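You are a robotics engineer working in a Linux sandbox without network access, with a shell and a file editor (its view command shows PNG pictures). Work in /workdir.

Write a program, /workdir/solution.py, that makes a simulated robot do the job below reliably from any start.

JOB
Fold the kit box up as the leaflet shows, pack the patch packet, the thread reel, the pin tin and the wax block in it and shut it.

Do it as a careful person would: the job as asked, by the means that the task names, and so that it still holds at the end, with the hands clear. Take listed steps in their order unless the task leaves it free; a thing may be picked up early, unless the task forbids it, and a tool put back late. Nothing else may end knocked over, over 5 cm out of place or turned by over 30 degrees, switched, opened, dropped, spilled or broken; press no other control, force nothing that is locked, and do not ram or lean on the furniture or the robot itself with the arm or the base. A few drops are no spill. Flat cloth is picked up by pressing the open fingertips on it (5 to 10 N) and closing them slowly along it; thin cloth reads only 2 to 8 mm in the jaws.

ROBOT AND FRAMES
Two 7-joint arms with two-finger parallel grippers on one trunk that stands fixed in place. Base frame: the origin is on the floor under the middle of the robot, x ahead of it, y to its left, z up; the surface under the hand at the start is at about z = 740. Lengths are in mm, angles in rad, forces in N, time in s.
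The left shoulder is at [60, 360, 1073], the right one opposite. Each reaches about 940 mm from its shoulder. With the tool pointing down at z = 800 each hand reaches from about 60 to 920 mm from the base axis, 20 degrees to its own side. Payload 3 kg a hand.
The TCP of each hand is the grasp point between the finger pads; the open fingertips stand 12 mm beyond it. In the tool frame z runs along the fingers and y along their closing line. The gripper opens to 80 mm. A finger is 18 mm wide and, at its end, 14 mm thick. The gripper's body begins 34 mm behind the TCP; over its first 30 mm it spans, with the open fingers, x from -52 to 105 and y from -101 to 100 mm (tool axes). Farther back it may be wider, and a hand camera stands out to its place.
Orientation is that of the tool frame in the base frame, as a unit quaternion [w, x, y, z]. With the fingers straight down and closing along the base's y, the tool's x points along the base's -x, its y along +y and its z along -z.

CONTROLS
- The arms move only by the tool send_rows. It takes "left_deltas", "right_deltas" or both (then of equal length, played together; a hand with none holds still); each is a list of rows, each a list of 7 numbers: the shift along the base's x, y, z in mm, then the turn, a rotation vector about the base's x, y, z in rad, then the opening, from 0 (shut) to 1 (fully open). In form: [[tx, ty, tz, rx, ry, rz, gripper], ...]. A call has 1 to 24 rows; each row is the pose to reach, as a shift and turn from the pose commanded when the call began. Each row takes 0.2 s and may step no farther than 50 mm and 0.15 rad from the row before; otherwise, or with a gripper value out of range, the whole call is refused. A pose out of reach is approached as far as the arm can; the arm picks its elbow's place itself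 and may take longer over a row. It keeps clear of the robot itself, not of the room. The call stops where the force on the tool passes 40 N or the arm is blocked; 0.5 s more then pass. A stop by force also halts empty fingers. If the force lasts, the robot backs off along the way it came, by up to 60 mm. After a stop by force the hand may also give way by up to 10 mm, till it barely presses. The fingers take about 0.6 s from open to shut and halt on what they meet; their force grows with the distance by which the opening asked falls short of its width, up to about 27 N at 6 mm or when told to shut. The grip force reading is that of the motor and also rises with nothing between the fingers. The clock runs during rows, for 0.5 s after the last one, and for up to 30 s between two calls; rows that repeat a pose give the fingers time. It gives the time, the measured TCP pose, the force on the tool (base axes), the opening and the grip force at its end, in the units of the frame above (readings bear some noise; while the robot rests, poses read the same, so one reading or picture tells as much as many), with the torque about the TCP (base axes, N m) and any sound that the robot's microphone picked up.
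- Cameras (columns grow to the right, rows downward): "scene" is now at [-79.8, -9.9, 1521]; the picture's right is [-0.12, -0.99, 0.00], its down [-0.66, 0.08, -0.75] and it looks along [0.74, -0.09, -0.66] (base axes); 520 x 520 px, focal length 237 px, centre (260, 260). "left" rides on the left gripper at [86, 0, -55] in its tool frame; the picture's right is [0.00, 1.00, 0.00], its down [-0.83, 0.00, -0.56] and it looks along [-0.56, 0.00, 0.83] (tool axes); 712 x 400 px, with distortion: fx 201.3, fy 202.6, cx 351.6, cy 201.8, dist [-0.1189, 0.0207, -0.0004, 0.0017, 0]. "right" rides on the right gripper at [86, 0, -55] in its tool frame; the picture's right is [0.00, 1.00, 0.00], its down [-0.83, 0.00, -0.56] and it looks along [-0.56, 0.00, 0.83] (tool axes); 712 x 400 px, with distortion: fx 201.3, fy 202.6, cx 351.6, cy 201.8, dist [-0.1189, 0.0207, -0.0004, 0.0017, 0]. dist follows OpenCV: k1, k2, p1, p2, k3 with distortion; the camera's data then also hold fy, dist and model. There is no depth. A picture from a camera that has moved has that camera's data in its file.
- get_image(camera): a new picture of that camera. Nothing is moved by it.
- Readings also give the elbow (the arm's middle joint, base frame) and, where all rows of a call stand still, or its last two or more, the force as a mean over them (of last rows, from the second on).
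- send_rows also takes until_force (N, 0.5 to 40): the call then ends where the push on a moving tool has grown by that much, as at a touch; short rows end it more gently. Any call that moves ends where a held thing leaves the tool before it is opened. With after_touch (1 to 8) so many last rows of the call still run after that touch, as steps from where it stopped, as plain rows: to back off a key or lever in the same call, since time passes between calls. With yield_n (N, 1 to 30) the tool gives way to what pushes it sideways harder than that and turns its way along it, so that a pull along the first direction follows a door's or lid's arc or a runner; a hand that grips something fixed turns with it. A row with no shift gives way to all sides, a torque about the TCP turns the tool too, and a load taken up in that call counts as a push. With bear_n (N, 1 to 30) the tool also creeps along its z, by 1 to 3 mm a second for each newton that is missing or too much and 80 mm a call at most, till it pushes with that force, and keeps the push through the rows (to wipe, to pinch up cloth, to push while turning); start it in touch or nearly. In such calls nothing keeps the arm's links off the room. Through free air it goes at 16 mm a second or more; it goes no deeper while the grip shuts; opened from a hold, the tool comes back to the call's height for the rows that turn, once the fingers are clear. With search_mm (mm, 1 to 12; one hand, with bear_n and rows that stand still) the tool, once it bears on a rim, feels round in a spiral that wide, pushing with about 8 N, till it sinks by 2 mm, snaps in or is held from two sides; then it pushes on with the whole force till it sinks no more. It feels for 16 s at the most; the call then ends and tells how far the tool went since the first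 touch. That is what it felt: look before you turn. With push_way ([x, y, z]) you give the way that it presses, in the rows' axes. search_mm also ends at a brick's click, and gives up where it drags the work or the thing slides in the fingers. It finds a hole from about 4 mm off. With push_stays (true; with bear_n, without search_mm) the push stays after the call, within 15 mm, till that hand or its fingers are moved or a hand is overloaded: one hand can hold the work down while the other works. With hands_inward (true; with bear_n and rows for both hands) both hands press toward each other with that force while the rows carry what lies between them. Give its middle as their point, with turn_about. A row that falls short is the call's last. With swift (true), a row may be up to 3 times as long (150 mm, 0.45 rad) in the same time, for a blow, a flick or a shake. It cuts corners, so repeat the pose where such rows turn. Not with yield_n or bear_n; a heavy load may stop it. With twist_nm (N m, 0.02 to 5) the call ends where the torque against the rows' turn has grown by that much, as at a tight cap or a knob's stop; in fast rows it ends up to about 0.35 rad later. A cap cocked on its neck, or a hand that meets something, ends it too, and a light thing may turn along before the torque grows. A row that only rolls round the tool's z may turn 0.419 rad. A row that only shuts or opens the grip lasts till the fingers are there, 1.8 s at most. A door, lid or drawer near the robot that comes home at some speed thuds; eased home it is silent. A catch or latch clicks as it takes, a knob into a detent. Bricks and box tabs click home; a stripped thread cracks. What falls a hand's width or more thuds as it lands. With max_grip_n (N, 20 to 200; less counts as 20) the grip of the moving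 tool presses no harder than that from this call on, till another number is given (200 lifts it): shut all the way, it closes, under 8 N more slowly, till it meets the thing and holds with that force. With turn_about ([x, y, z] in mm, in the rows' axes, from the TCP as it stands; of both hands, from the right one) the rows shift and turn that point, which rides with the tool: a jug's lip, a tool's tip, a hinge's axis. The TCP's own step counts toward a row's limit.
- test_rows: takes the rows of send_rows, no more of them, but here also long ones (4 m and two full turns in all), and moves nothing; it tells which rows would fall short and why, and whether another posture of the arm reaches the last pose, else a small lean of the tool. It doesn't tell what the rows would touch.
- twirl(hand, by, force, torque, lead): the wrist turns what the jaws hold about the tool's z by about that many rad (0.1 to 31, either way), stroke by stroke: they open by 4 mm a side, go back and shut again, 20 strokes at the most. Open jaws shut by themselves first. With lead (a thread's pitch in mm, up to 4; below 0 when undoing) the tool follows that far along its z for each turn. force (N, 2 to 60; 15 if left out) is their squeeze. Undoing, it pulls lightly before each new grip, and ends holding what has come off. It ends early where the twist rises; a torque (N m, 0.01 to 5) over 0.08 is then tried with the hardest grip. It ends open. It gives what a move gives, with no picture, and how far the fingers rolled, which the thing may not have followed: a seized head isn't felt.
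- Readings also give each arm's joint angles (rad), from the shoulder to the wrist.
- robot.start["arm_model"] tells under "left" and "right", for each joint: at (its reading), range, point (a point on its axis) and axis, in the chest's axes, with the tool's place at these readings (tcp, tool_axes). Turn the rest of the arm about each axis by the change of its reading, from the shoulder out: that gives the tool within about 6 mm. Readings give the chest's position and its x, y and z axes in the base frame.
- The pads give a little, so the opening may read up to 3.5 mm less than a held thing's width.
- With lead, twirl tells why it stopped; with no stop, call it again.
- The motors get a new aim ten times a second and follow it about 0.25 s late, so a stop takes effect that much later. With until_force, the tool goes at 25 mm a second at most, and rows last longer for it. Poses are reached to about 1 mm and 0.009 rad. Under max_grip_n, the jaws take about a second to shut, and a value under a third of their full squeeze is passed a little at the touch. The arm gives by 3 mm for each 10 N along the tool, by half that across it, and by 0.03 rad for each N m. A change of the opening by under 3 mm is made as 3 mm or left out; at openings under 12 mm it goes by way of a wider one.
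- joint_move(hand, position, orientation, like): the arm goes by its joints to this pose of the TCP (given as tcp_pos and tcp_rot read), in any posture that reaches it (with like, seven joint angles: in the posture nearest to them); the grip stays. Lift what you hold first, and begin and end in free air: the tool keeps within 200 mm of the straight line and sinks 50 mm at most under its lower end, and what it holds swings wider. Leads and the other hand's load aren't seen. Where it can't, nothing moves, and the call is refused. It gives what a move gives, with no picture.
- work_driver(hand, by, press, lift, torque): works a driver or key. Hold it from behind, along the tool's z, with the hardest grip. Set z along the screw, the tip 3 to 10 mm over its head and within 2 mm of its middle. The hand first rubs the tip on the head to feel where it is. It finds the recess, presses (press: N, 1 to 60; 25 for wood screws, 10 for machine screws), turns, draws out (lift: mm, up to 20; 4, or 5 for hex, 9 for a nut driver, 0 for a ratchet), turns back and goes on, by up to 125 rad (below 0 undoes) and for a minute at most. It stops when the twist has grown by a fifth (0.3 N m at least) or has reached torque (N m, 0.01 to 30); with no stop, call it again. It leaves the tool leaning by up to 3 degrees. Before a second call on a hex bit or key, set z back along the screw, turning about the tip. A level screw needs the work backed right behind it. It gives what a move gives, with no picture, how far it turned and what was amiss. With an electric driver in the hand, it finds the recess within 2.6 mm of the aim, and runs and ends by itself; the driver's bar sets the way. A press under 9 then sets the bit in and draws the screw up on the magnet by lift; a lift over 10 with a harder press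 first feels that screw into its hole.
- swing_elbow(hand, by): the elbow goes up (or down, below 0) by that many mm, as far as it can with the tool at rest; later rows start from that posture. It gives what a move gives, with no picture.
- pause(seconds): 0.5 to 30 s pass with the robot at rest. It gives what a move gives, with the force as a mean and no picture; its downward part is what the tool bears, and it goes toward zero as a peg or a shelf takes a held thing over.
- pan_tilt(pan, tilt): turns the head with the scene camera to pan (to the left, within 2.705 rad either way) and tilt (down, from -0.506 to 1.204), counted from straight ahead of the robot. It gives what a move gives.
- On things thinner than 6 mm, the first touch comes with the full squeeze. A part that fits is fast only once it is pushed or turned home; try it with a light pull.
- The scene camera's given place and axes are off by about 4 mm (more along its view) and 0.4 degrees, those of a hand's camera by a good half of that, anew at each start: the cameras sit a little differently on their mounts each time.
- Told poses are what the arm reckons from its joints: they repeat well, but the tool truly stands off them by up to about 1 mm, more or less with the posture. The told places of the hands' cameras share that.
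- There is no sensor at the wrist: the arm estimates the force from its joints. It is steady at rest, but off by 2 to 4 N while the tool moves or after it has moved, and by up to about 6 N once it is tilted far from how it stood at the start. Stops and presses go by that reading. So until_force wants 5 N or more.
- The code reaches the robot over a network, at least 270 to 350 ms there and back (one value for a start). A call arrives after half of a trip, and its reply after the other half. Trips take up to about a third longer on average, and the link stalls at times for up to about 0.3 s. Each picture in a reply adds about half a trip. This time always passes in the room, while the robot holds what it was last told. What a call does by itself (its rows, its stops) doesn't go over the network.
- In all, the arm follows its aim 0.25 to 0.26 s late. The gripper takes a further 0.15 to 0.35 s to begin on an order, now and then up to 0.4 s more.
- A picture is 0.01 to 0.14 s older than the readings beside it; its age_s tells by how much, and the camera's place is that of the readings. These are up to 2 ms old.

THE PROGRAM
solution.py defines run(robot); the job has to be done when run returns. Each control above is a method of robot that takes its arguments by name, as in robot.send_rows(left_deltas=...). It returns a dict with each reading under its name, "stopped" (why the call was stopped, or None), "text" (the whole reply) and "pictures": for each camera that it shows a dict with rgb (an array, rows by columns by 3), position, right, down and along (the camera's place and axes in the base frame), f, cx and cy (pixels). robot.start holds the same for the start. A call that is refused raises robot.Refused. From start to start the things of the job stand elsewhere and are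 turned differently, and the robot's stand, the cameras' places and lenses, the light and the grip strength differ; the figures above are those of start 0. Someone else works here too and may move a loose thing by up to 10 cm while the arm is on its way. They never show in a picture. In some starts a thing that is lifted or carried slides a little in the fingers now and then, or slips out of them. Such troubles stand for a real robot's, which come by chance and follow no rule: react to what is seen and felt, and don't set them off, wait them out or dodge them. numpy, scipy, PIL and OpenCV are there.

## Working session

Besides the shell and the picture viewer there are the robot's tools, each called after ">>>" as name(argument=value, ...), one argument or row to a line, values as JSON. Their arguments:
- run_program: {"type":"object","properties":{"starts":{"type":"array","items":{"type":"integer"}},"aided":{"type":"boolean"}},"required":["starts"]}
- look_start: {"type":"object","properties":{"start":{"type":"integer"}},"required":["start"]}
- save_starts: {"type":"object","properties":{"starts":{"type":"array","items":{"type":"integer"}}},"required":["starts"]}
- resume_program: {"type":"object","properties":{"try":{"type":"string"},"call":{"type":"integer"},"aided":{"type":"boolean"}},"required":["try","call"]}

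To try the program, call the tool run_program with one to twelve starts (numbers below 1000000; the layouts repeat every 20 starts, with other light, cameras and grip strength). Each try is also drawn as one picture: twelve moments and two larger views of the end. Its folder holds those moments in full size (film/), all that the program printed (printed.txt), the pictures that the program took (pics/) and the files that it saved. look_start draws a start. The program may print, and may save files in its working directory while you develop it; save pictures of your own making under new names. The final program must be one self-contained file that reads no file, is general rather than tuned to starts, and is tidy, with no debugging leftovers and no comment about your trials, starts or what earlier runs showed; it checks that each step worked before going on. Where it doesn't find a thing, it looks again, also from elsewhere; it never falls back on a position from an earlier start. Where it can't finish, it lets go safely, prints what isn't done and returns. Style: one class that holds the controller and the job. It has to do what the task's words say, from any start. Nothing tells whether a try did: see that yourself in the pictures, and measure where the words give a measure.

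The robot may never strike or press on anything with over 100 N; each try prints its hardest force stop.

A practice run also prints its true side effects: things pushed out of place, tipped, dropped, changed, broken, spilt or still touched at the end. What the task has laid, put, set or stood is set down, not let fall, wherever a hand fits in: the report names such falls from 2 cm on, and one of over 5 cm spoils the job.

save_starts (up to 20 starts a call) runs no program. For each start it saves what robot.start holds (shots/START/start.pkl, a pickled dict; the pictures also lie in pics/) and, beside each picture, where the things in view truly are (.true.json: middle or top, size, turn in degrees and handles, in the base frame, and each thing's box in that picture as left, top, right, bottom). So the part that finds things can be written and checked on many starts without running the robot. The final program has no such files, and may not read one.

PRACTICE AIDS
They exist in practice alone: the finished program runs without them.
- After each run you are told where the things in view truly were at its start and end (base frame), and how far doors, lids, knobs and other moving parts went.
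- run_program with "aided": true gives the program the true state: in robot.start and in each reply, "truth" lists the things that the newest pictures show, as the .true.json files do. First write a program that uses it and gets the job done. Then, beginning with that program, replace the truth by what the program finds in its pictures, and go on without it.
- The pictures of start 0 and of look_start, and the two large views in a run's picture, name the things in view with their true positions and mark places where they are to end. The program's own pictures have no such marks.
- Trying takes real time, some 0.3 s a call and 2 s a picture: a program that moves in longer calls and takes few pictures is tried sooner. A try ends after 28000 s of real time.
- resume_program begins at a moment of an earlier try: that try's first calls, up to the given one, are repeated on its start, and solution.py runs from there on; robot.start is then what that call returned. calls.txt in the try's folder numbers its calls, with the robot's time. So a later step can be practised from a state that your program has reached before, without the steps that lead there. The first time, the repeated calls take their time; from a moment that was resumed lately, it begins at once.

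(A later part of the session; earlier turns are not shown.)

```bash
cd /workdir && wc -l main.py dev.py fake.py && sed -n 1,420p main.py
```

```text
 1441 main.py
  174 dev.py
   85 fake.py
 1700 total
"""Fold the kit box, pack the four things in it and shut it.

Box frame: X to the box's right, Y towards its lid, Z up from the table; mm and degrees.
A place is (x, y, yaw) on the table. A hand pose is (x, y, z, azimuth of the hand's camera,
lean towards x, lean towards y, opening); with no lean the fingers point straight down.
"""
import itertools
import re
from collections import namedtuple

import cv2
import numpy as np
from scipy.ndimage import maximum_filter1d
from scipy.spatial.transform import Rotation

L, R = 'left', 'right'
OTHER = {L: R, R: L}
SIGN = {L: -1, R: 1}                # side of the box
TABLE = 740.0
SHOULDER = {L: (60, 360, 1073), R: (60, -360, 1073)}
WRIST_MIDDLE = {L: -45, R: 45}      # camera azimuth at mid wrist travel, from the way to the shoulder
WRIST_BACK, WRIST_ASIDE = 207, 88   # the wrist's place from the TCP
WRIST_NEAR, WRIST_FAR, WRIST_FARTHEST, WRIST_TURN = 245, 692, 714, 150
ELBOW_OUT = (-1.45, 0.87, 1.45, 2.35, -1.08, 1.03)      # joint angles for a hand straight ahead of its shoulder
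TIP, TIP_CORNER, PAD = (0, 0, 12), (-9, 0, 12), (0, 0, 6)
FINGER = 14                         # from the shut pads to a finger's back
SKIM = 0.7                          # fingertip height that just clears the table
HOVER = 105                         # fingertip height that clears the walls
CARRY, OVER_WALL = 14, 68           # heights of a held thing's underside
IN_BOX = 9.5                        # fingertip height at which the palm just clears the walls
BEFORE_BOX = -195                   # Y at which a held thing is raised to cross the front wall
LIFTED = 17                         # a finger gets under a panel that stands at this angle

FRONT_STATION = (490, -135, 180)    # both arms reach the sides and the front wall here
BACK_STATION = (480, 45, 180)       # and the lid here
BENCH = (280, 1000, -480, 560)      # x and y range in which things are looked for

MID = 1.5                           # creases lie in the middle of the card
FRONT_THICKNESS = 9.2               # of the front wall, the ears and the inner wall together
WALL, SIDE_X, EAR_Y, FLOOR_Y, LID_X, LID_Y, FLAP_Y = 51, 86.5, 78.3, 81.6, 82, 132.6, 286
LID = FLAP_Y - LID_Y

# A grip on a thing: the hand's azimuth in the thing's frame, the width held, the hand's lean, the play of each
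# open jaw, the shift from the thing's middle, and the height of the fingertips over its underside.
Grip = namedtuple('Grip', 'azimuth width lean play shift gap')


def cos(degrees):
    return np.cos(np.radians(degrees))


def sin(degrees):
    return np.sin(np.radians(degrees))


def wrap(degrees):
    return (degrees + 180) % 360 - 180


def way(degrees):
    return np.array([cos(degrees), sin(degrees)])


def turn(vector):
    """Rotation matrix of a rotation vector in degrees."""
    return cv2.Rodrigues(np.radians(np.array(vector, float)))[0]


def tool_axes(pose):
    return turn([-pose[5], pose[4], 0]) @ turn([0, 0, pose[3]]) @ np.diag([1.0, -1, -1])


def placed(points, place, height=0):
    """Points of a thing's own frame, in the base frame."""
    return np.asarray(points, float) @ turn([0, 0, place[2]]).T + (place[0], place[1], TABLE + height)


def local(points, place):
    """Points of the base frame, in a thing's own frame."""
    return (np.asarray(points, float) - (place[0], place[1], TABLE)) @ turn([0, 0, place[2]])


def between(a, b, share):
    """The place that lies so far along from place a to place b."""
    return np.array(a) + share * np.array([b[0] - a[0], b[1] - a[1], wrap(b[2] - a[2])])


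def around(place, span):
    return place[0] - span, place[0] + span, place[1] - span, place[1] + span


def prism(outline, low, high):
    return np.array([(x, y, z) for z in (low, high) for x, y in outline], float)


def cuboid(x0, x1, y0, y1, z0, z1):
    return prism([(x0, y0), (x1, y0), (x1, y1), (x0, y1)], z0, z1)


def ring(radius, corners):
    return [radius * way(90 + 360 * k / corners) for k in range(corners)]


def edge_points(solid, spacing=5):
    """Points along the edges of a prism's two faces."""
    return np.vstack([np.linspace(a, b, int(np.linalg.norm(b - a) / spacing) + 2)
                      for face in np.split(solid, 2) for a, b in zip(face, np.roll(face, 1, axis=0))])


def sample(image, pixels):
    return cv2.remap(image, pixels.astype(np.float32), None, cv2.INTER_LINEAR)


def hand_solids(opening):
    """The gripper as boxes in the tool frame: body, back block, camera, wrist and fingers."""
    solids = [cuboid(-32, 32, -100, 100, -125, -34), cuboid(-52, 0, -16, 16, -100, -45),
              cuboid(0, 105, -22, 22, -100, -49), cuboid(-60, 60, -70, 70, -300, -125)]
    for s in (1, -1):
        pad = opening / 2
        solids += [cuboid(-9, 9, s * pad, s * (pad + 14), -6, 12),
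                   cuboid(-9, 9, s * (pad + 2), s * (pad + 20), -20, -6),
                   cuboid(-9, 9, s * (pad + 6), s * (pad + 26), -34, -20)]
    return solids


def box_panels():
    """Panel name: (parent, point on its crease, crease axis, outline as it lies flat)."""
    def rect(half, y0, y1):
        return [(-half, y0), (half, y0), (half, y1), (-half, y1)]

    panels = {
        'floor': (None, None, None, rect(SIDE_X, -FLOOR_Y, FLOOR_Y)),
        'front wall': ('floor', (0, -FLOOR_Y), (-1, 0), rect(87.5, -LID_Y - 1, -FLOOR_Y)),
        'wall top': ('front wall', (0, -LID_Y), (-1, 0), rect(83, -140.3, -LID_Y)),
        'inner wall': ('wall top', (0, -139.3), (-1, 0), rect(82.5, -188.5, -139.3)),
        'back wall': ('floor', (0, FLOOR_Y), (1, 0), rect(86, FLOOR_Y, LID_Y)),
        'lid': ('back wall', (0, LID_Y), (1, 0), rect(LID_X, LID_Y, FLAP_Y)),
        'lid flap': ('lid', (0, FLAP_Y), (1, 0), [(-77, FLAP_Y), (77, FLAP_Y), (65, 328), (-65, 328)]),
    }
    side = np.array([(SIDE_X, -EAR_Y), (137.5, -EAR_Y), (137.5, EAR_Y), (SIDE_X, EAR_Y)])
    ear = np.array([(89.3, EAR_Y), (135.7, EAR_Y), (135.7, 118), (125.8, 138), (89.3, 138)])
    wing = np.array([(LID_X, 139), (93, 142), (103, 150), (113, 163), (125, 186), (125, 262.5), (LID_X, 279)])
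    for name, s in SIGN.items():
        panels[name + ' side'] = ('floor', (s * SIDE_X, 0), (0, -s), side * (s, 1))
        panels[name + ' front ear'] = (name + ' side', (0, -EAR_Y), (-1, 0), ear * (s, -1))
        panels[name + ' back ear'] = (name + ' side', (0, EAR_Y), (1, 0), ear * (s, 1))
        panels[name + ' lid wing'] = ('lid', (s * LID_X, 0), (0, -s), wing * (s, 1))
    return panels


PANELS = box_panels()

# Panels that are raised by their cut edge: outward way, distance of the crease, length.
EDGES = {'right side': (way(0), SIDE_X, 51.3), 'left side': (way(180), SIDE_X, 51.3),
         'right lid wing': (way(0), LID_X, 43), 'left lid wing': (way(180), LID_X, 43),
         'inner wall': (way(270), LID_Y, 54.9), 'lid flap': (way(90), FLAP_Y, 42)}

LABEL = [(-13.5, -22), (13.5, -22), (17.5, -12), (17.5, 12), (13.5, 22), (-13.5, 22), (-17.5, 12), (-17.5, -12)]

# looks: convex parts by colour; grips: hand azimuth in the thing's frame, width, and how far off centre it may be;
# slot: X and Y where it is lowered into the box, and the Y to which it is then slid.
THINGS = {
    'patch packet': dict(
        solid=cuboid(-62.5, 62.5, -23, 23, 0, 20), symmetry=180, slot=(-32, 2, 6),
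        looks={'pale': [prism(LABEL, 4, 20)],
               'brown': [cuboid(-61, -16, -21, 21, 4, 17.5), cuboid(16, 61, -21, 21, 4, 17.5)]},
        grips=[(0, 46, 25), (180, 46, 25)]),
    'thread reel': dict(
        solid=prism(ring(20, 18), 0, 28), symmetry=20, slot=(33, 35, 56),
        looks={'pale': [prism(ring(20, 18), 26.5, 28)], 'dark': [prism(ring(2, 4), 27, 28)]},
        grips=[(a, 40, 0) for a in range(0, 360, 20)]),
    'pin tin': dict(
        solid=cuboid(-29, 29, -18, 18, 0, 19), symmetry=180, slot=(33, -18, 6),
        looks={'red': [cuboid(-29, 29, -18, 18, 14, 19)]},
        grips=[(0, 36, 17), (180, 36, 17), (90, 58, 0), (270, 58, 0)]),
    'wax block': dict(
        solid=prism(ring(20.8, 6), 0, 18), symmetry=60, slot=(33, -47, -45),
        looks={'yellow': [prism(ring(19.5, 6), 1, 18)]},
        grips=[(a, 36, 0) for a in range(30, 360, 60)]),
}

# The leaflet leans on a stand; it is known by the three brown figures in its lowest row.
LEAFLET_STAND = np.array([(x, y, z) for y in (-212, 212) for x, z in ((0, 0), (193, 0), (135, 265), (125, 265))], float)
LEAFLET_FIGURES = [np.array([(up * sin(27), y, up * cos(27)) for y, up in figure]) for figure in (
    [(195, 60), (154, 87), (105, 66), (145, 38)],
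    [(77, 58), (32, 91), (-28, 67), (-26, 50), (17, 16), (76, 42)],
    [(-93, 14), (-93, 83), (-157, 83), (-157, 14)])]


class KitBoxJob:
    """Drives both arms and does the job. A step that goes wrong raises RuntimeError."""

    def __init__(self, robot):
        self.robot = robot
        self.reply = robot.start
        self.aim = {}                               # commanded pose of each hand
        for hand in (L, R):
            self.aim[hand] = self.measured(hand)
        self.pins = {L: False, R: False}            # whether a hand pins the box
        self.gripped = {L: None, R: None}           # what a hand has in its jaws
        self.clicks = 0                             # how many have been heard
        self.mount = {camera: np.zeros(6) for camera in (L, R, 'scene')}
        self.card_colour = {}                       # the card's colour in each camera
        self.box = None                             # place of the box
        self.fold = dict.fromkeys(PANELS, 0.0)      # angle of each crease
        self.things = {}                            # place of each thing
        self.leaflet = None                         # place of the middle of its foot
        self.bare = None                            # map of the room on the table, in mm
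        self.clutter = np.zeros((0, 3))             # points on other things

    # ---- Moving ----

    def wrist_middle(self, hand, position):
        """The azimuth at which the wrist is in the middle of its travel."""
        x, y = np.subtract(SHOULDER[hand][:2], position[:2])
        return np.degrees(np.arctan2(y, x)) % 360 + WRIST_MIDDLE[hand]

    def stretch(self, hand, pose):
        """The distance from shoulder to wrist."""
        x, y, z = (pose[:3] - SHOULDER[hand]) @ tool_axes(pose)
        return np.hypot(np.hypot(x, y) - WRIST_ASIDE, z - WRIST_BACK)

    def reaches(self, hand, pose, far=WRIST_FAR):
        return WRIST_NEAR < self.stretch(hand, pose) < far and abs(pose[3] - self.wrist_middle(hand, pose)) < WRIST_TURN

    def measured(self, hand):
        w, x, y, z = self.reply[hand + '_tcp_rot']
        axes = Rotation.from_quat([x, y, z, w]).as_matrix()
        position = np.array(self.reply[hand + '_tcp_pos'], float)
        back = -axes[:, 2]
        lean = back[:2] / max(np.hypot(*back[:2]), 1e-9) * np.degrees(np.arccos(np.clip(back[2], -1, 1)))
        camera = turn([lean[1], -lean[0], 0]) @ axes[:, 0]
        near = self.aim[hand][3] if hand in self.aim else self.wrist_middle(hand, position)
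        azimuth = near + wrap(np.degrees(np.arctan2(camera[1], camera[0])) - near)
        return np.array([*position, azimuth, *lean, self.reply[hand + '_width']])

    def force(self, hand):
        return np.array(self.reply[hand + '_contact_force'], float)

    def at(self, hand, x, y, z, azimuth, opening=0, lean=(0, 0), point=TIP, place=None):
        """The pose that puts a point of the tool at x, y, z of a place's frame (by default the box's)."""
        place = self.box if place is None else place
        position = placed((x, y, z), place)
        middle = self.wrist_middle(hand, position)
        pose = np.array([*position, middle + wrap(azimuth + place[2] - middle),
                         *(turn([0, 0, place[2]])[:2, :2] @ lean), opening])
        pose[:3] -= tool_axes(pose) @ point
        return pose

    def changed(self, pose, height=None, rise=0, opening=None):
        pose = pose.copy()
        pose[2] = (pose[2] if height is None else TABLE + TIP[2] + height) + rise
        pose[6] = pose[6] if opening is None else opening
        return pose

    def move(self, ways, step=40, turn_step=7.4, **options):
        """Take the hands through their lists of poses together."""
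        rows = {}
        for hand, poses in ways.items():
            rows[hand], a = [], self.aim[hand]
            for b in poses:
                d = b - a
                size = max(np.linalg.norm(d[:3]) / step, (abs(d[3]) + np.hypot(d[4], d[5])) / turn_step)
                rows[hand] += list(np.linspace(a, b, max(1, int(np.ceil(size - 1e-6))) + 1)[1:])
                a = b
        count, done = max(map(len, rows.values())), 0
        rows = {hand: (poses + [poses[-1]] * count)[:count] for hand, poses in rows.items()}
        while done < count:
            aims = dict(self.aim)
            self.send({hand: poses[done:done + 24] for hand, poses in rows.items()}, options)
            self.clicks += (self.reply.get('heard') or '').count('click')
            stop = self.reply['stopped']
            if not stop:
                done += 24
                continue
            self.aim = {hand: np.array([*self.measured(hand)[:6], self.aim[hand][6]]) for hand in (L, R)}
            if 'held thing left' in stop and not any(self.gripped.values()):
                # Card that slides on between the fingers is no mishap.
                done += min(int(re.search(r'row (\d+)', stop)[1]), count - done - 1)
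                rows = {hand: rows.get(hand, [aims[hand]] * count) for hand in (L, R)}
            elif 'until_force' in options and 'held thing left' not in stop:
                break
            else:
                raise RuntimeError(stop)

    def send(self, rows, options):
        call = {}
        for hand, poses in rows.items():
            a = self.aim[hand]
            call[hand + '_deltas'] = [
                [*map(float, b[:3] - a[:3]),
                 *map(float, Rotation.from_matrix(tool_axes(b) @ tool_axes(a).T).as_rotvec()),
                 float(np.clip(b[6] / 80, 0, 1))] for b in poses]
        self.reply = self.robot.send_rows(**call, **options)
        self.aim.update({hand: poses[-1].copy() for hand, poses in rows.items()})

    def fly(self, hand, poses, step=40):
        """Move through free air, and make up for it if the arm ends off its aim."""
        self.move({hand: poses}, step)
        for _ in range(2):
            now = self.measured(hand)
            if np.abs(now - poses[-1])[:6].max() < 1.6:
                return
            self.aim[hand][:6] = now[:6]
            self.move({hand: poses[-1:]}, 20)
        if np.abs(self.measured(hand) - poses[-1])[:6].max() > 6:
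            self.aim[hand][:6] = self.measured(hand)[:6]
            raise RuntimeError(f'the {hand} hand falls short of its aim')

    def rise(self, hand, height=HOVER):
        if self.pins[hand]:
            self.pins[hand] = False
            self.move({hand: [self.changed(self.aim[hand], rise=14)]}, 4)
        if self.aim[hand][2] < TABLE + height:
            self.move({hand: [self.changed(self.aim[hand], height)]})

    def travel(self, hand, *poses):
        """Leave the work upwards and go through these poses."""
        self.rise(hand)
        self.fly(hand, list(poses))

    def aside(self, hand, pose):
        """The pose, shifted to the hand's own side."""
        pose = self.changed(pose, 150)
        pose[1] = np.clip(pose[1] + np.sign(SHOULDER[hand][1]) * 180, -470, 470)
        pose[0] = np.clip(pose[0], 460, 520)
        return pose

    def elbow_out(self, hand):
        """How far the elbow is swung from the top to the arm's own side, in degrees."""
        x, y, _ = self.aim[hand][:3] - SHOULDER[hand]
        elbow = np.subtract(self.reply[hand + '_elbow'], SHOULDER[hand])
        out = np.sign(SHOULDER[hand][1]) * (x * elbow[1] - y * elbow[0]) / np.hypot(x, y)
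        return np.degrees(np.arctan2(out, elbow[2]))

    def set_elbow_out(self, hand, pose):
        """Go to a pose by the joints, into the posture with the elbow out."""
        x, y, _ = pose[:3] - SHOULDER[hand]
        side = np.sign(SHOULDER[hand][1])
        like = [*ELBOW_OUT, float(side * np.radians(pose[3] - self.wrist_middle(hand, pose)))]
        like[0] -= float(side * np.arctan2(y, x))
        orientation = np.roll(Rotation.from_matrix(tool_axes(pose)).as_quat(), 1)
        self.reply = self.robot.joint_move(hand=hand, position=pose[:3].tolist(),
                                           orientation=orientation.tolist(), like=like)
        self.aim[hand] = np.array([*pose[:6], self.aim[hand][6]])

    def stand_by(self, hand, pose):
        """Wait beside a pose with the elbow out, which keeps the two wrists apart."""
        self.travel(hand, self.aside(hand, pose))
        if self.elbow_out(hand) < 35:
            self.set_elbow_out(hand, self.aim[hand])

    def resting(self, hand):
        return self.at(hand, 0, 0, 240, 0, 80, place=(450, np.sign(SHOULDER[hand][1]) * 430, 180))

    def rest(self, hand):
        """Put a hand at its own side, out of the other's way and the head camera's view."""
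        pose = self.resting(hand)
        if np.abs(pose - self.aim[hand]).max() > 1:
            self.travel(hand, *([self.aside(hand, self.aim[hand])] if self.aim[hand][2] < pose[2] - 50 else []), pose)

    def set_jaws(self, hand, opening, **options):
        """Open or shut the jaws and wait till they stand still; returns their width."""
        width = np.inf
        for _ in range(4):
            self.move({hand: [self.changed(self.aim[hand], opening=opening)] * 2}, **options)
            before, width = width, self.reply[hand + '_width']
            if abs(width - opening) < 1.5 or abs(width - before) < 0.7:
                break
        return width

    def pin(self, hand, x, y, azimuth, opening=0, lean=(0, 0), z=3, force=23):
        """Pin the box to the table with the fingertips."""
        def over(height):
            return self.at(hand, x, y, z + height, azimuth, opening, lean)

        self.stand_by(hand, over(0))
        self.fly(hand, [over(max(55, HOVER - z))])
        self.move({hand: [over(9)]}, 25)
        idle = self.force(hand)[2]
        self.pins[hand] = True
        trial = force / 4
        self.move({hand: [over(height) for height in (6, 4, 2.8, 2, 1.4, 0.8, 0.2, -0.4, -1)]
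                   + [over(-trial * share) for share in (0.33, 0.5, 0.75, 1)]})
        depth = np.clip(trial * force / max(self.force(hand)[2] - idle, 1), 3, 12)
        self.move({hand: [over(-depth)]}, 2)
        if self.force(hand)[2] - idle < force / 3:
            raise RuntimeError(f'the {hand} hand does not bear on the box')

    def set_up(self, hand, spot, *pin):
        """Bring a hand over its spot (x, y, azimuth), pin the box with the other and look at it."""
        other = OTHER[hand]
        for _ in range(3):
            self.rise(hand)
            self.travel(other, self.aside(other, self.aim[other]))
            over = self.at(hand, *spot[:2], 130, spot[2])
            self.travel(hand, over)
            if self.elbow_out(hand) < 22:
                self.stand_by(hand, over)
                self.fly(hand, [over])
            before = self.box
            self.look(hand)
            if np.abs(self.box - before).max() < 15:
                before = self.box
                self.pin(other, *pin)
                view = self.look(hand)
                if np.abs(self.box - before).max() < 8:
                    return view
        raise RuntimeError('the box does not lie still')

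    # ---- Seeing ----

    def picture(self, camera):
        return self.robot.get_image(camera=camera)['pictures'][camera]

    def view(self, camera):
        """A new picture, undistorted, as maps of how well each pixel fits each colour (1 at best)."""
        picture = self.picture(camera)
        focal, size = (355, (780, 780)) if camera == 'scene' else (300, (1100, 620))
        given = np.array([[picture['f'], 0, picture['cx'] - 0.5],
```

```bash
cd /workdir && sed -n 420,860p main.py
```

```text
        given = np.array([[picture['f'], 0, picture['cx'] - 0.5],
                          [0, picture.get('fy', picture['f']), picture['cy'] - 0.5], [0, 0, 1]])
        lens = np.array([[focal, 0, size[0] / 2], [0, focal, size[1] / 2], [0, 0, 1]])
        maps = cv2.initUndistortRectifyMap(given, np.array(picture.get('dist', np.zeros(5)), float), None,
                                           lens, size, cv2.CV_32FC1)
        rgb = cv2.GaussianBlur(np.asarray(picture['rgb'], np.float32), (0, 0), 0.6)
        rgb = cv2.remap(rgb, *maps, cv2.INTER_LINEAR, borderValue=(-1e6,) * 3)
        view = self.mounted(dict(lens=lens, seen=(rgb[..., 0] >= 0).astype(np.uint8), told=(
            np.array(picture['position']), np.array([picture['right'], picture['down'], picture['along']]))),
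            self.mount[camera])
        view['seen'] &= 1 - self.outline(view, self.hands_in_view(camera), grow=4)
        r, g, b = np.log(np.maximum(rgb, 0) + 4).transpose(2, 0, 1)
        colour = np.dstack([r - g, g - b, g])
        if camera not in self.card_colour:
            self.card_colour[camera] = self.card_sample(view, colour)
        red, yellow, light = (colour - self.card_colour[camera].astype(np.float32)).transpose(2, 0, 1)
        table = np.minimum(1.7 - np.hypot(red + 0.12, yellow + 0.125) / 0.035, (light + 0.4) / 0.2)
        mat = np.minimum(1.7 - np.hypot(red + 0.235, yellow + 0.335) / 0.05, (0.2 - light) / 0.1)
        fits = {'card': (red + yellow + 0.12) / 0.1,
                'brown': np.minimum((red + 0.01) / 0.08, (0.25 - np.abs(yellow - red + 0.1)) / 0.08),
                'red': np.minimum((red - yellow - 0.35) / 0.25, (red - 0.1) / 0.1),
                'yellow': np.minimum((yellow - 0.27) / 0.2, (yellow - red - 0.15) / 0.15),
                'pale': np.minimum((-0.17 - yellow) / 0.05, (red + yellow + light / 4 + 0.43) / 0.1),
                'dark': (cv2.medianBlur(light, 5) + cv2.GaussianBlur(light, (0, 0), 6) - 2 * light - 0.3) / 0.3,
                'cloth': (-0.42 - red) / 0.1,
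                'bare': np.maximum(table, mat)}
        view.update({name: np.clip(fit, -4, 1) * view['seen'] for name, fit in fits.items()}, light=light)
        return view

    def mounted(self, view, error):
        """The view from a camera that sits off its told place by this shift and turn."""
        position, axes = view['told']
        return {**view, 'position': position + error[:3] @ axes, 'matrix': view['lens'] @ turn(error[3:]) @ axes}

    def hands_in_view(self, camera):
        solids = []
        for hand in (L, R):
            pose = self.measured(hand)
            parts = hand_solids(pose[6])
            if hand == camera:
                parts = [cuboid(-22, 22, -98, 98, -60, -34)] + parts[4:]
            solids += [edge_points(part, 12) @ tool_axes(pose).T + pose[:3] for part in parts]
        return solids

    def card_sample(self, view, colour):
        """The card's colour: read off the box, or before that is found, judged from the table's."""
        if self.box is None:
            table = self.outline(view, [placed(cuboid(350, 900, -400, 300, 0, 0), (0, 0, 0))])
            samples = colour[table & view['seen'] > 0]
            warmth = samples[:, 0] + samples[:, 1]
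            low, high = np.percentile(warmth, (5, 95))
            return np.median(samples[np.abs(warmth - 0.58 * high - 0.42 * low) < 0.08], axis=0) + (0.12, 0.125, -0.22)
        card = self.outline(view, self.box_solids()) & view['seen'] > 0
        if card.sum() < 500:
            raise RuntimeError('the box is not in view')
        return np.median(colour[card], axis=0)

    def project(self, view, points):
        """Pixels of base frame points, and whether they lie in front of the camera."""
        points = (points - view['position']) @ view['matrix'].T
        return points[..., :2] / np.maximum(points[..., 2:], 8), points[..., 2] > 8

    def outline(self, view, solids, grow=0):
        """Mask of the pixels that these convex solids cover."""
        mask = np.zeros(view['seen'].shape, np.uint8)
        for solid in solids:
            pixels, ahead = self.project(view, solid)
            if ahead.sum() > 2:
                cv2.fillConvexPoly(mask, cv2.convexHull(np.round(16 * pixels[ahead]).astype(np.int32)), 1, shift=4)
        return cv2.dilate(mask, np.ones((2 * grow + 1,) * 2, np.uint8)) if grow else mask

    def rim(self, view, solids, outer=True):
        """Points on the rims of convex solids, as blends of their corners, with normals in the picture."""
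        corners = np.vstack(solids)
        pixels, ahead = self.project(view, corners)
        blends, normals, first = [np.zeros((0, len(corners)))], [np.zeros((0, 2))], 0
        for solid in solids:
            own = np.arange(first, first + len(solid))
            first += len(solid)
            if not ahead[own].all():
                continue
            hull = own[cv2.convexHull(pixels[own].astype(np.float32), returnPoints=False)[:, 0]]
            for a, b in zip(hull, np.roll(hull, -1)):
                count, (du, dv) = int(np.linalg.norm(corners[a] - corners[b]) / 3.4), pixels[b] - pixels[a]
                if count and np.hypot(du, dv) > 2:
                    blend = np.zeros((count, len(corners)))
                    blend[:, a] = (np.arange(count) + 0.5) / count
                    blend[:, b] = 1 - blend[:, a]
                    blends.append(blend)
                    normals.append(np.tile(np.array([dv, -du]) / np.hypot(du, dv), (count, 1)))
        blends, normals = np.vstack(blends), np.vstack(normals)
        if not len(blends):
            return blends, normals
        across = self.project(view, blends @ corners)[0][:, None] + normals[:, None] * [[-5], [0], [2.5], [5]]
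        keep = sample(view['seen'], across).min(axis=1) > 0
        if outer:
            keep &= sample(self.outline(view, solids), across[:, 2:]).max(axis=1) == 0
        return blends[keep], normals[keep]

    def edges(self, image, pixels, normals, reach):
        """For each pixel, how far along its normal the image drops most, and by how much."""
        offsets = np.arange(-reach - 2, reach + 2.1, 0.5)
        lines = pixels[:, None] + normals[:, None] * offsets[:, None]
        profile = sum(sample(image, lines + k * normals[:, None, ::-1] * (1, -1)) for k in (-1.5, 0, 1.5)) / 3
        drop, offsets = profile[:, :-6] - profile[:, 6:], offsets[3:-3]
        best = np.clip((np.minimum(drop, 2 + drop / 10) * (1 - 0.4 * (offsets / reach) ** 2)).argmax(axis=1),
                       1, len(offsets) - 2)
        a, b, c = (drop[np.arange(len(best)), best + k] for k in (-1, 0, 1))
        return offsets[best] + np.clip((a - c) / np.minimum(a - 2 * b + c, -1e-6), -2, 2) / 4, b

    def fit(self, model, values, spread, reach=14):
        """Adjust values till the model's rims lie on edges. The model gives (view, colour, solids) triples.

        Returns the values and the share of the rims that has an edge under it.
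        """
        first = np.array(values, float)
        values, share = first.copy(), 0.0
        for reach in np.geomspace(reach, 3, 7):
            rows, misses, hits = [np.diag(1 / np.array(spread, float))], [(first - values) / spread], []
            nudged = [model(values + step) for step in 0.05 * np.eye(len(values))]
            for k, (view, colour, solids) in enumerate(model(values)):
                blends, normals = self.rim(view, solids)
                if not len(blends):
                    continue
                points = blends @ np.vstack(solids)
                pixels = self.project(view, points)[0]
                zoom = np.maximum(1, 230 / np.linalg.norm(points - view['position'], axis=1, keepdims=True))
                offsets, drops = self.edges(view[colour], pixels, normals * zoom, reach)
                slopes = [((self.project(parts[k][0], blends @ np.vstack(parts[k][2]))[0] - pixels)
                           * normals / zoom).sum(1) for parts in nudged]
                weights = 0.5 * np.clip(drops, 0, 1) / np.sqrt(1 + (3 * offsets / reach) ** 2)
                rows.append(np.array(slopes).T / 0.05 * weights[:, None])
                misses.append(offsets * weights)
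                hits += list((np.abs(offsets) < 2) & (drops > 0.5))
            values += np.linalg.lstsq(np.vstack(rows), np.concatenate(misses), rcond=None)[0]
            share = np.sum(hits) / max(len(hits), 16)
        return values, share

    def best_cover(self, view, solids, place, span):
        """The place, within this span of the given one, where the solids cover most card."""
        card = np.maximum(view['card'], -1)

        def cover(place):
            mask = self.outline(view, [placed(solid, place) for solid in solids])
            return cv2.mean(card, mask)[0] * cv2.countNonZero(mask)

        for steps in ((30, 30, 10), (10, 10, 3)):
            x, y, yaw = (step * np.arange(-(half // step), half // step + 1) for half, step in zip(span, steps))
            place = max(place + np.array(np.meshgrid(x, y, yaw)).reshape(3, -1).T, key=cover)
            span = (20, 20, 6)
        return place

    def top_view(self, view, colour, area, height, cell):
        """A colour's map over the area (x0, x1, y0, y1) at this height; rows go along y."""
        x, y = np.meshgrid(np.arange(*area[:2], cell), np.arange(*area[2:], cell))
        pixels, ahead = self.project(view, np.dstack([x, y, np.full(x.shape, TABLE + height)]))
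        return np.maximum(sample(view[colour], pixels), -1) * ahead

    def search(self, view, looks, area, yaws, cell):
        """The place in the area where a thing's top matches best, and how well (1 at best)."""
        corners = np.vstack(sum(looks.values(), []))
        maps = {colour: self.top_view(view, colour, area, corners[:, 2].max(), cell) for colour in looks}
        rim = round(10 / cell)
        half = int(np.hypot(corners[:, 0], corners[:, 1]).max() / cell) + rim + 1
        best = (None, -9)
        for yaw in yaws:
            matches = []
            for colour, solids in looks.items():
                inner = np.zeros((2 * half + 1,) * 2, np.uint8)
                for solid in solids:
                    pixels = np.round(placed(solid, (0, 0, yaw))[:, :2] / cell + half).astype(np.int32)
                    cv2.fillConvexPoly(inner, cv2.convexHull(pixels), 1)
                outer = cv2.dilate(inner, np.ones((2 * rim + 1,) * 2, np.uint8)) - inner
                matches.append(cv2.filter2D(maps[colour], -1, (inner / inner.sum() - outer / outer.sum()) / 2,
                                            borderType=cv2.BORDER_CONSTANT))
            match = (np.min(matches, axis=0) + np.mean(matches, axis=0)) / 2
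            row, column = np.unravel_index(match.argmax(), match.shape)
            if match.max() > best[1]:
                best = (np.array([area[0] + column * cell, area[2] + row * cell, yaw], float), match.max())
        return best

    # ---- Seeing the box ----

    def panels(self, **angles):
        """The panels in the box frame, folded as far as is known."""
        fold = {**self.fold, **angles}
        frames, solids = {}, []
        for name, (parent, point, axis, outline) in PANELS.items():
            rotation, shift = frames.get(parent, (np.eye(3), np.array([0, 0, MID])))
            if parent:
                bend, point = turn(np.array([*axis, 0]) * fold[name]), np.array([*point, 0])
                rotation, shift = rotation @ bend, shift + rotation @ (point - bend @ point)
            frames[name] = rotation, shift
            solids.append(prism(outline, -1.2, 1.2) @ rotation.T + shift)
        return solids

    def box_solids(self, place=None, **angles):
        return [placed(panel, self.box if place is None else place) for panel in self.panels(**angles)]

    def fit_box(self, view, place, reach=20):
        """Fit the box's place to the picture; tells whether it fits well."""
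        panels = self.panels()
        place, share = self.fit(lambda place: [(view, 'card', [placed(panel, place) for panel in panels])],
                                place, (10, 10, 4), reach)
        if share > 0.55:
            self.box = place
        return share > 0.55

    def find_box_in(self, view):
        """Find the box anew; if it is not where it was, search round about."""
        if not self.fit_box(view, self.box):
            if not self.fit_box(view, self.best_cover(view, self.panels(), self.box, (120, 120, 30))):
                raise RuntimeError('the box is not seen clearly')
        return view

    def look(self, camera):
        return self.find_box_in(self.view(camera))

    def angle(self, view, panel, low, high):
        """The angle within these bounds at which the panel's edges show best."""
        still = self.box_solids(**{panel: low - 1})

        def showing(angle):
            total = 0.0
            for solid, before in zip(self.box_solids(**{panel: angle}), still):
                blends, normals = self.rim(view, [solid], outer=False) if np.any(solid != before) else ([], [])
                if len(blends):
                    across = self.project(view, blends @ solid)[0][:, None] + normals[:, None] * [[-1.5], [1.5]]
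                    card = np.clip(-np.diff(sample(view['card'], across))[:, 0], 0, 1)
                    light = np.clip(np.diff(sample(view['light'], across))[:, 0] / 0.2, -1, 1)
                    edge = np.unique(normals, axis=0, return_inverse=True)[1].ravel()
                    total += card.sum() + np.abs(np.bincount(edge, light)).sum()
            return total

        best = max(np.arange(low, high + 1, 2.0), key=showing)
        self.fold[panel] = max(best + np.arange(-1.5, 2, 0.5), key=showing)
        return self.fold[panel]

    def check(self, camera, panel, scan, good):
        """Look whether a panel has come to stand at a good angle."""
        view = self.view(camera)
        self.angle(view, panel, *scan)
        self.fit_box(view, self.box)
        angle = self.angle(view, panel, *scan)
        if not good[0] <= angle <= good[1]:
            raise RuntimeError(f'the {panel} stands at {angle:.0f} degrees')

    def find_box(self):
        """Find the flat box with the head's camera."""
        for hand in (L, R):
            self.rest(hand)
        self.box = None
        self.card_colour.clear()
        view = self.view('scene')
        place, _ = self.search(view, {'card': self.panels()}, (200, 1000, -640, 400), range(0, 360, 4), 6)
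        if not self.fit_box(view, place, 8):
            self.robot.pan_tilt(pan=float(np.arctan2(place[1], place[0])), tilt=0.9)
            raise RuntimeError('the box is not seen')

    def calibrate(self, hand):
        """Find how a hand's camera sits on its mount, from views of the box from three sides."""
        self.rest(OTHER[hand])
        shoulder = np.array(SHOULDER[hand][:2])
        reach = self.box[:2] - shoulder
        spot = shoulder + reach * min(1, 660 / np.linalg.norm(reach))
        views = []
        for azimuth in self.wrist_middle(hand, spot) + np.sign(WRIST_MIDDLE[hand]) * np.array([-90, 0, 90]):
            self.travel(hand, self.at(hand, 0, 0, 150, azimuth, place=(*spot, 0)))
            views.append(self.view(hand))
        panels = self.panels()

        def model(values):
            solids = [placed(panel, values[6:]) for panel in panels]
            return [(self.mounted(view, values[:6]), 'card', solids) for view in views]

        values, share = self.fit(model, [*self.mount[hand], *self.box], (4, 4, 4, 0.4, 0.4, 0.4, 20, 20, 5), 24)
        if share < 0.68:
            self.find_box()
            raise RuntimeError('the views of the box do not agree')
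        self.mount[hand], self.box = values[:6], values[6:]

    # ---- Seeing the things ----

    def without(self, view, solids, colours, value=-1):
        """The view with these solids painted over in the colours' maps."""
        hidden = self.outline(view, solids, grow=2) > 0
        return {**view, **{colour: np.where(hidden, np.float32(value), view[colour]) for colour in colours}}

    def leaflet_solids(self):
        return [] if self.leaflet is None else [placed(LEAFLET_STAND, self.leaflet)]

    def find_leaflet(self, views):
        views = [self.without(view, self.box_solids(), ['card'], 0) for view in views]
        place = self.best_cover(views[-1], LEAFLET_FIGURES, np.array([820, -200, 0]), (120, 270, 0))
        place, share = self.fit(lambda place: [(view, 'card', [placed(figure, place) for figure in LEAFLET_FIGURES])
                                               for view in views], place, (10, 10, 2), 9)
        self.leaflet = place if share > 0.35 else None

    def fit_thing(self, view, name, place, height=0):
        looks = THINGS[name]['looks']
        return self.fit(lambda place: [(view, colour, [placed(solid, place, height) for solid in solids])
                                       for colour, solids in looks.items()], place, (8, 8, 15), 9)

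    def seat(self, view, name, grip):
        """How far towards the camera a thing sits in the upright left hand's jaws, and whether it sits level."""
        pose = self.measured(L)
        tip = pose[:3] + tool_axes(pose) @ TIP

        def model(values):
            place = (*(tip[:2] + values[0] * way(pose[3])), pose[3] - grip.azimuth)
            return [(view, colour, [placed(solid, place, tip[2] - TABLE - grip.gap + values[1]) for solid in solids])
                    for colour, solids in THINGS[name]['looks'].items()]

        values, share = self.fit(model, (0, 0), (12, 1), 24)
        return values[0], share > 0.23

    def find_thing(self, views, name, area):
        """Look for a thing within the area; notes its place and tells whether it was seen."""
        thing = THINGS[name]
        others = [placed(THINGS[other]['solid'], place) for other, place in self.things.items()
                  if other != name and THINGS[other]['looks'].keys() & thing['looks'].keys()]
        found = []
        for view in views:
            view = self.without(view, others + self.leaflet_solids(), thing['looks'])
            found.append((*self.search(view, thing['looks'], area, range(0, thing['symmetry'], 12), 3), view))
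        place, match, view = max(found, key=lambda result: result[1])
        height = self.ground(place)
        place, share = max((self.fit_thing(view, name, place + (0, 0, yaw), height) for yaw in (0, -20, 20)),
                           key=lambda result: result[1])
        seen = match > 0.36 and share > 0.4
        if seen:
            self.things[name] = place
        return seen

    def in_box(self, place):
        return bool(np.all(np.abs(local((*place[:2], 0), self.box)[:2]) < (73, 64)))

    def ground(self, place):
        return 2 * MID if self.in_box(place) else 0

    def survey(self, names):
        """Find the leaflet, the room on the table and these things with the left hand's camera."""
        self.rest(R)
        views, missing = [], list(names)
        for name in names:
            self.things.pop(name, None)
        for place in ((470, 170, 180), (640, 170, 180), (560, -20, 160), (560, 330, 200), (560, 120, 90)):
            self.rise(L, 160)
            self.fly(L, [self.at(L, 0, 0, 290, 0, place=place)])
            views.append(self.view(L))
            if len(views) >= 2:
                if self.leaflet is None:
                    self.find_leaflet(views)
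                self.map_table(views)
                missing = [name for name in missing if not self.find_thing(views, name, BENCH)]
                if not missing:
                    return
        raise RuntimeError(f'the {missing[0]} is not seen')

    def map_table(self, views):
        """Note where the table is bare and where cloth lies on it."""
        bare, cloth = (np.max([cv2.medianBlur(self.top_view(view, colour, BENCH, height, 5), 5) for view in views], 0)
                       for colour, height in (('bare', 0), ('cloth', 30)))
        bare = cv2.morphologyEx((bare > 0).astype(np.uint8), cv2.MORPH_CLOSE, np.ones((15, 15), np.uint8))
        self.bare = 5 * cv2.distanceTransform(np.pad(bare[1:-1, 1:-1], 1), cv2.DIST_L2, 3)
        rows, columns = np.nonzero(cv2.morphologyEx((cloth > 0).astype(np.uint8), cv2.MORPH_OPEN,
                                                    np.ones((8, 8), np.uint8))[::2, ::2])
        self.clutter = np.array([(BENCH[0] + 10 * x, BENCH[2] + 10 * y, TABLE + z)
                                 for y, x in zip(rows, columns) for z in (20, 60)]).reshape(-1, 3)

    # ---- Handling the things ----

    def obstacles(self, name, things):
        """Points on all that the hand must keep off when it handles this thing."""
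        solids = self.box_solids() + [placed(THINGS[other]['solid'], place)
                                      for other, place in things.items() if other != name]
        points = [edge_points(solid) for solid in solids] + [self.clutter]
        for wedge in self.leaflet_solids():
            points += [edge_points(wedge, 8), np.linspace(np.linspace(wedge[0], wedge[3], 25),
                                                          np.linspace(wedge[4], wedge[7], 25), 30).reshape(-1, 3)]
        points = np.vstack(points)
        return points[points[:, 2] > TABLE + MID]

    def clearance(self, pose, points):
        """How near the gripper at this pose comes to the points; 25 counts as far."""
        points = (points[np.linalg.norm(points[:, :2] - pose[:2], axis=1) < 260] - pose[:3]) @ tool_axes(pose)
        gaps = [np.linalg.norm(np.maximum(np.maximum(solid.min(0) - points, points - solid.max(0)), 0), axis=1)
                for solid in hand_solids(pose[6])]
        return np.min(gaps, initial=25)

    def gripping(self, place, grip, height=0, opening=None):
        """The left hand's pose for a grip on a thing at this place and height."""
        pad = height + grip.gap + (TIP[2] - PAD[2]) * cos(grip.lean) + abs(TIP_CORNER[0] * sin(grip.lean))
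        return self.at(L, *grip.shift * way(grip.azimuth), pad, grip.azimuth,
                       grip.width + 2 * grip.play if opening is None else opening,
                       grip.lean * way(grip.azimuth), PAD, place)

    def choose_grip(self, name, upright, things=None, margin=0):
        """The best grip on a thing, or None. An upright one, across its narrow way, fits into the box."""
        things = things or self.things
        place, points, grips = things[name], self.obstacles(name, things), THINGS[name]['grips']
        gaps = (IN_BOX,) if self.in_box(place) else (2,) if upright else (2, 7)
        best = (-np.inf, None)
        for (azimuth, width, off), lean, play, side, gap in itertools.product(
                grips, (0,) if upright else (0, -15, 15, -28, 28, -38, -46), (9, 4), (0, 1), gaps):
            grip = Grip(azimuth, width, lean, play, side * off * int(np.sign(lean)), gap)
            pose = self.gripping(place, grip, self.ground(place))
            if ((side and not grip.shift) or (upright and width > grips[0][1])
                    or not self.reaches(L, pose, (WRIST_FAR + 10 if upright else WRIST_FARTHEST) - margin)):
                continue
            merit = (play - abs(lean) / 4 - 3 * side - width / 10 - 2 * gap - max(0, self.stretch(L, pose) - WRIST_FAR)
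                     - abs(pose[3] - self.wrist_middle(L, pose)) / 40)
            if merit + 25 > best[0]:
                room = self.clearance(pose, points)
                if room > 2 + margin and merit + room > best[0]:
                    best = (merit + room, grip)
        return best[1]

    def pick(self, name, upright):
        """Take a thing with the left hand and lift it a little; returns the grip and the seat in it."""
        for _ in range(4):
            before = self.things[name]
            grip = self.choose_grip(name, upright)
            if grip is None:
                raise RuntimeError(f'the hand finds no room at the {name}')
            self.rise(L, 130)
            over = self.gripping(before, grip, 90)
            self.fly(L, [self.changed(over, rise=max(0, self.aim[L][2] - over[2]) / 2), over])
            if not self.find_thing([self.view(L)], name, around(before, 190)):
                self.survey([name])
            place = self.things[name]
            symmetry = THINGS[name]['symmetry']
            place[2] = before[2] + (place[2] - before[2] + symmetry / 2) % symmetry - symmetry / 2
            if np.abs(place - before).max() > 12:
                continue
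            self.fly(L, [self.gripping(place, grip, 40 if self.in_box(place) else 33)], 25)
            near, share = self.fit_thing(self.view(L), name, place)
            if share > 0.4 and np.abs(near - place)[:2].max() < 5:
                break
        else:
            raise RuntimeError(f'the {name} does not lie still')
```

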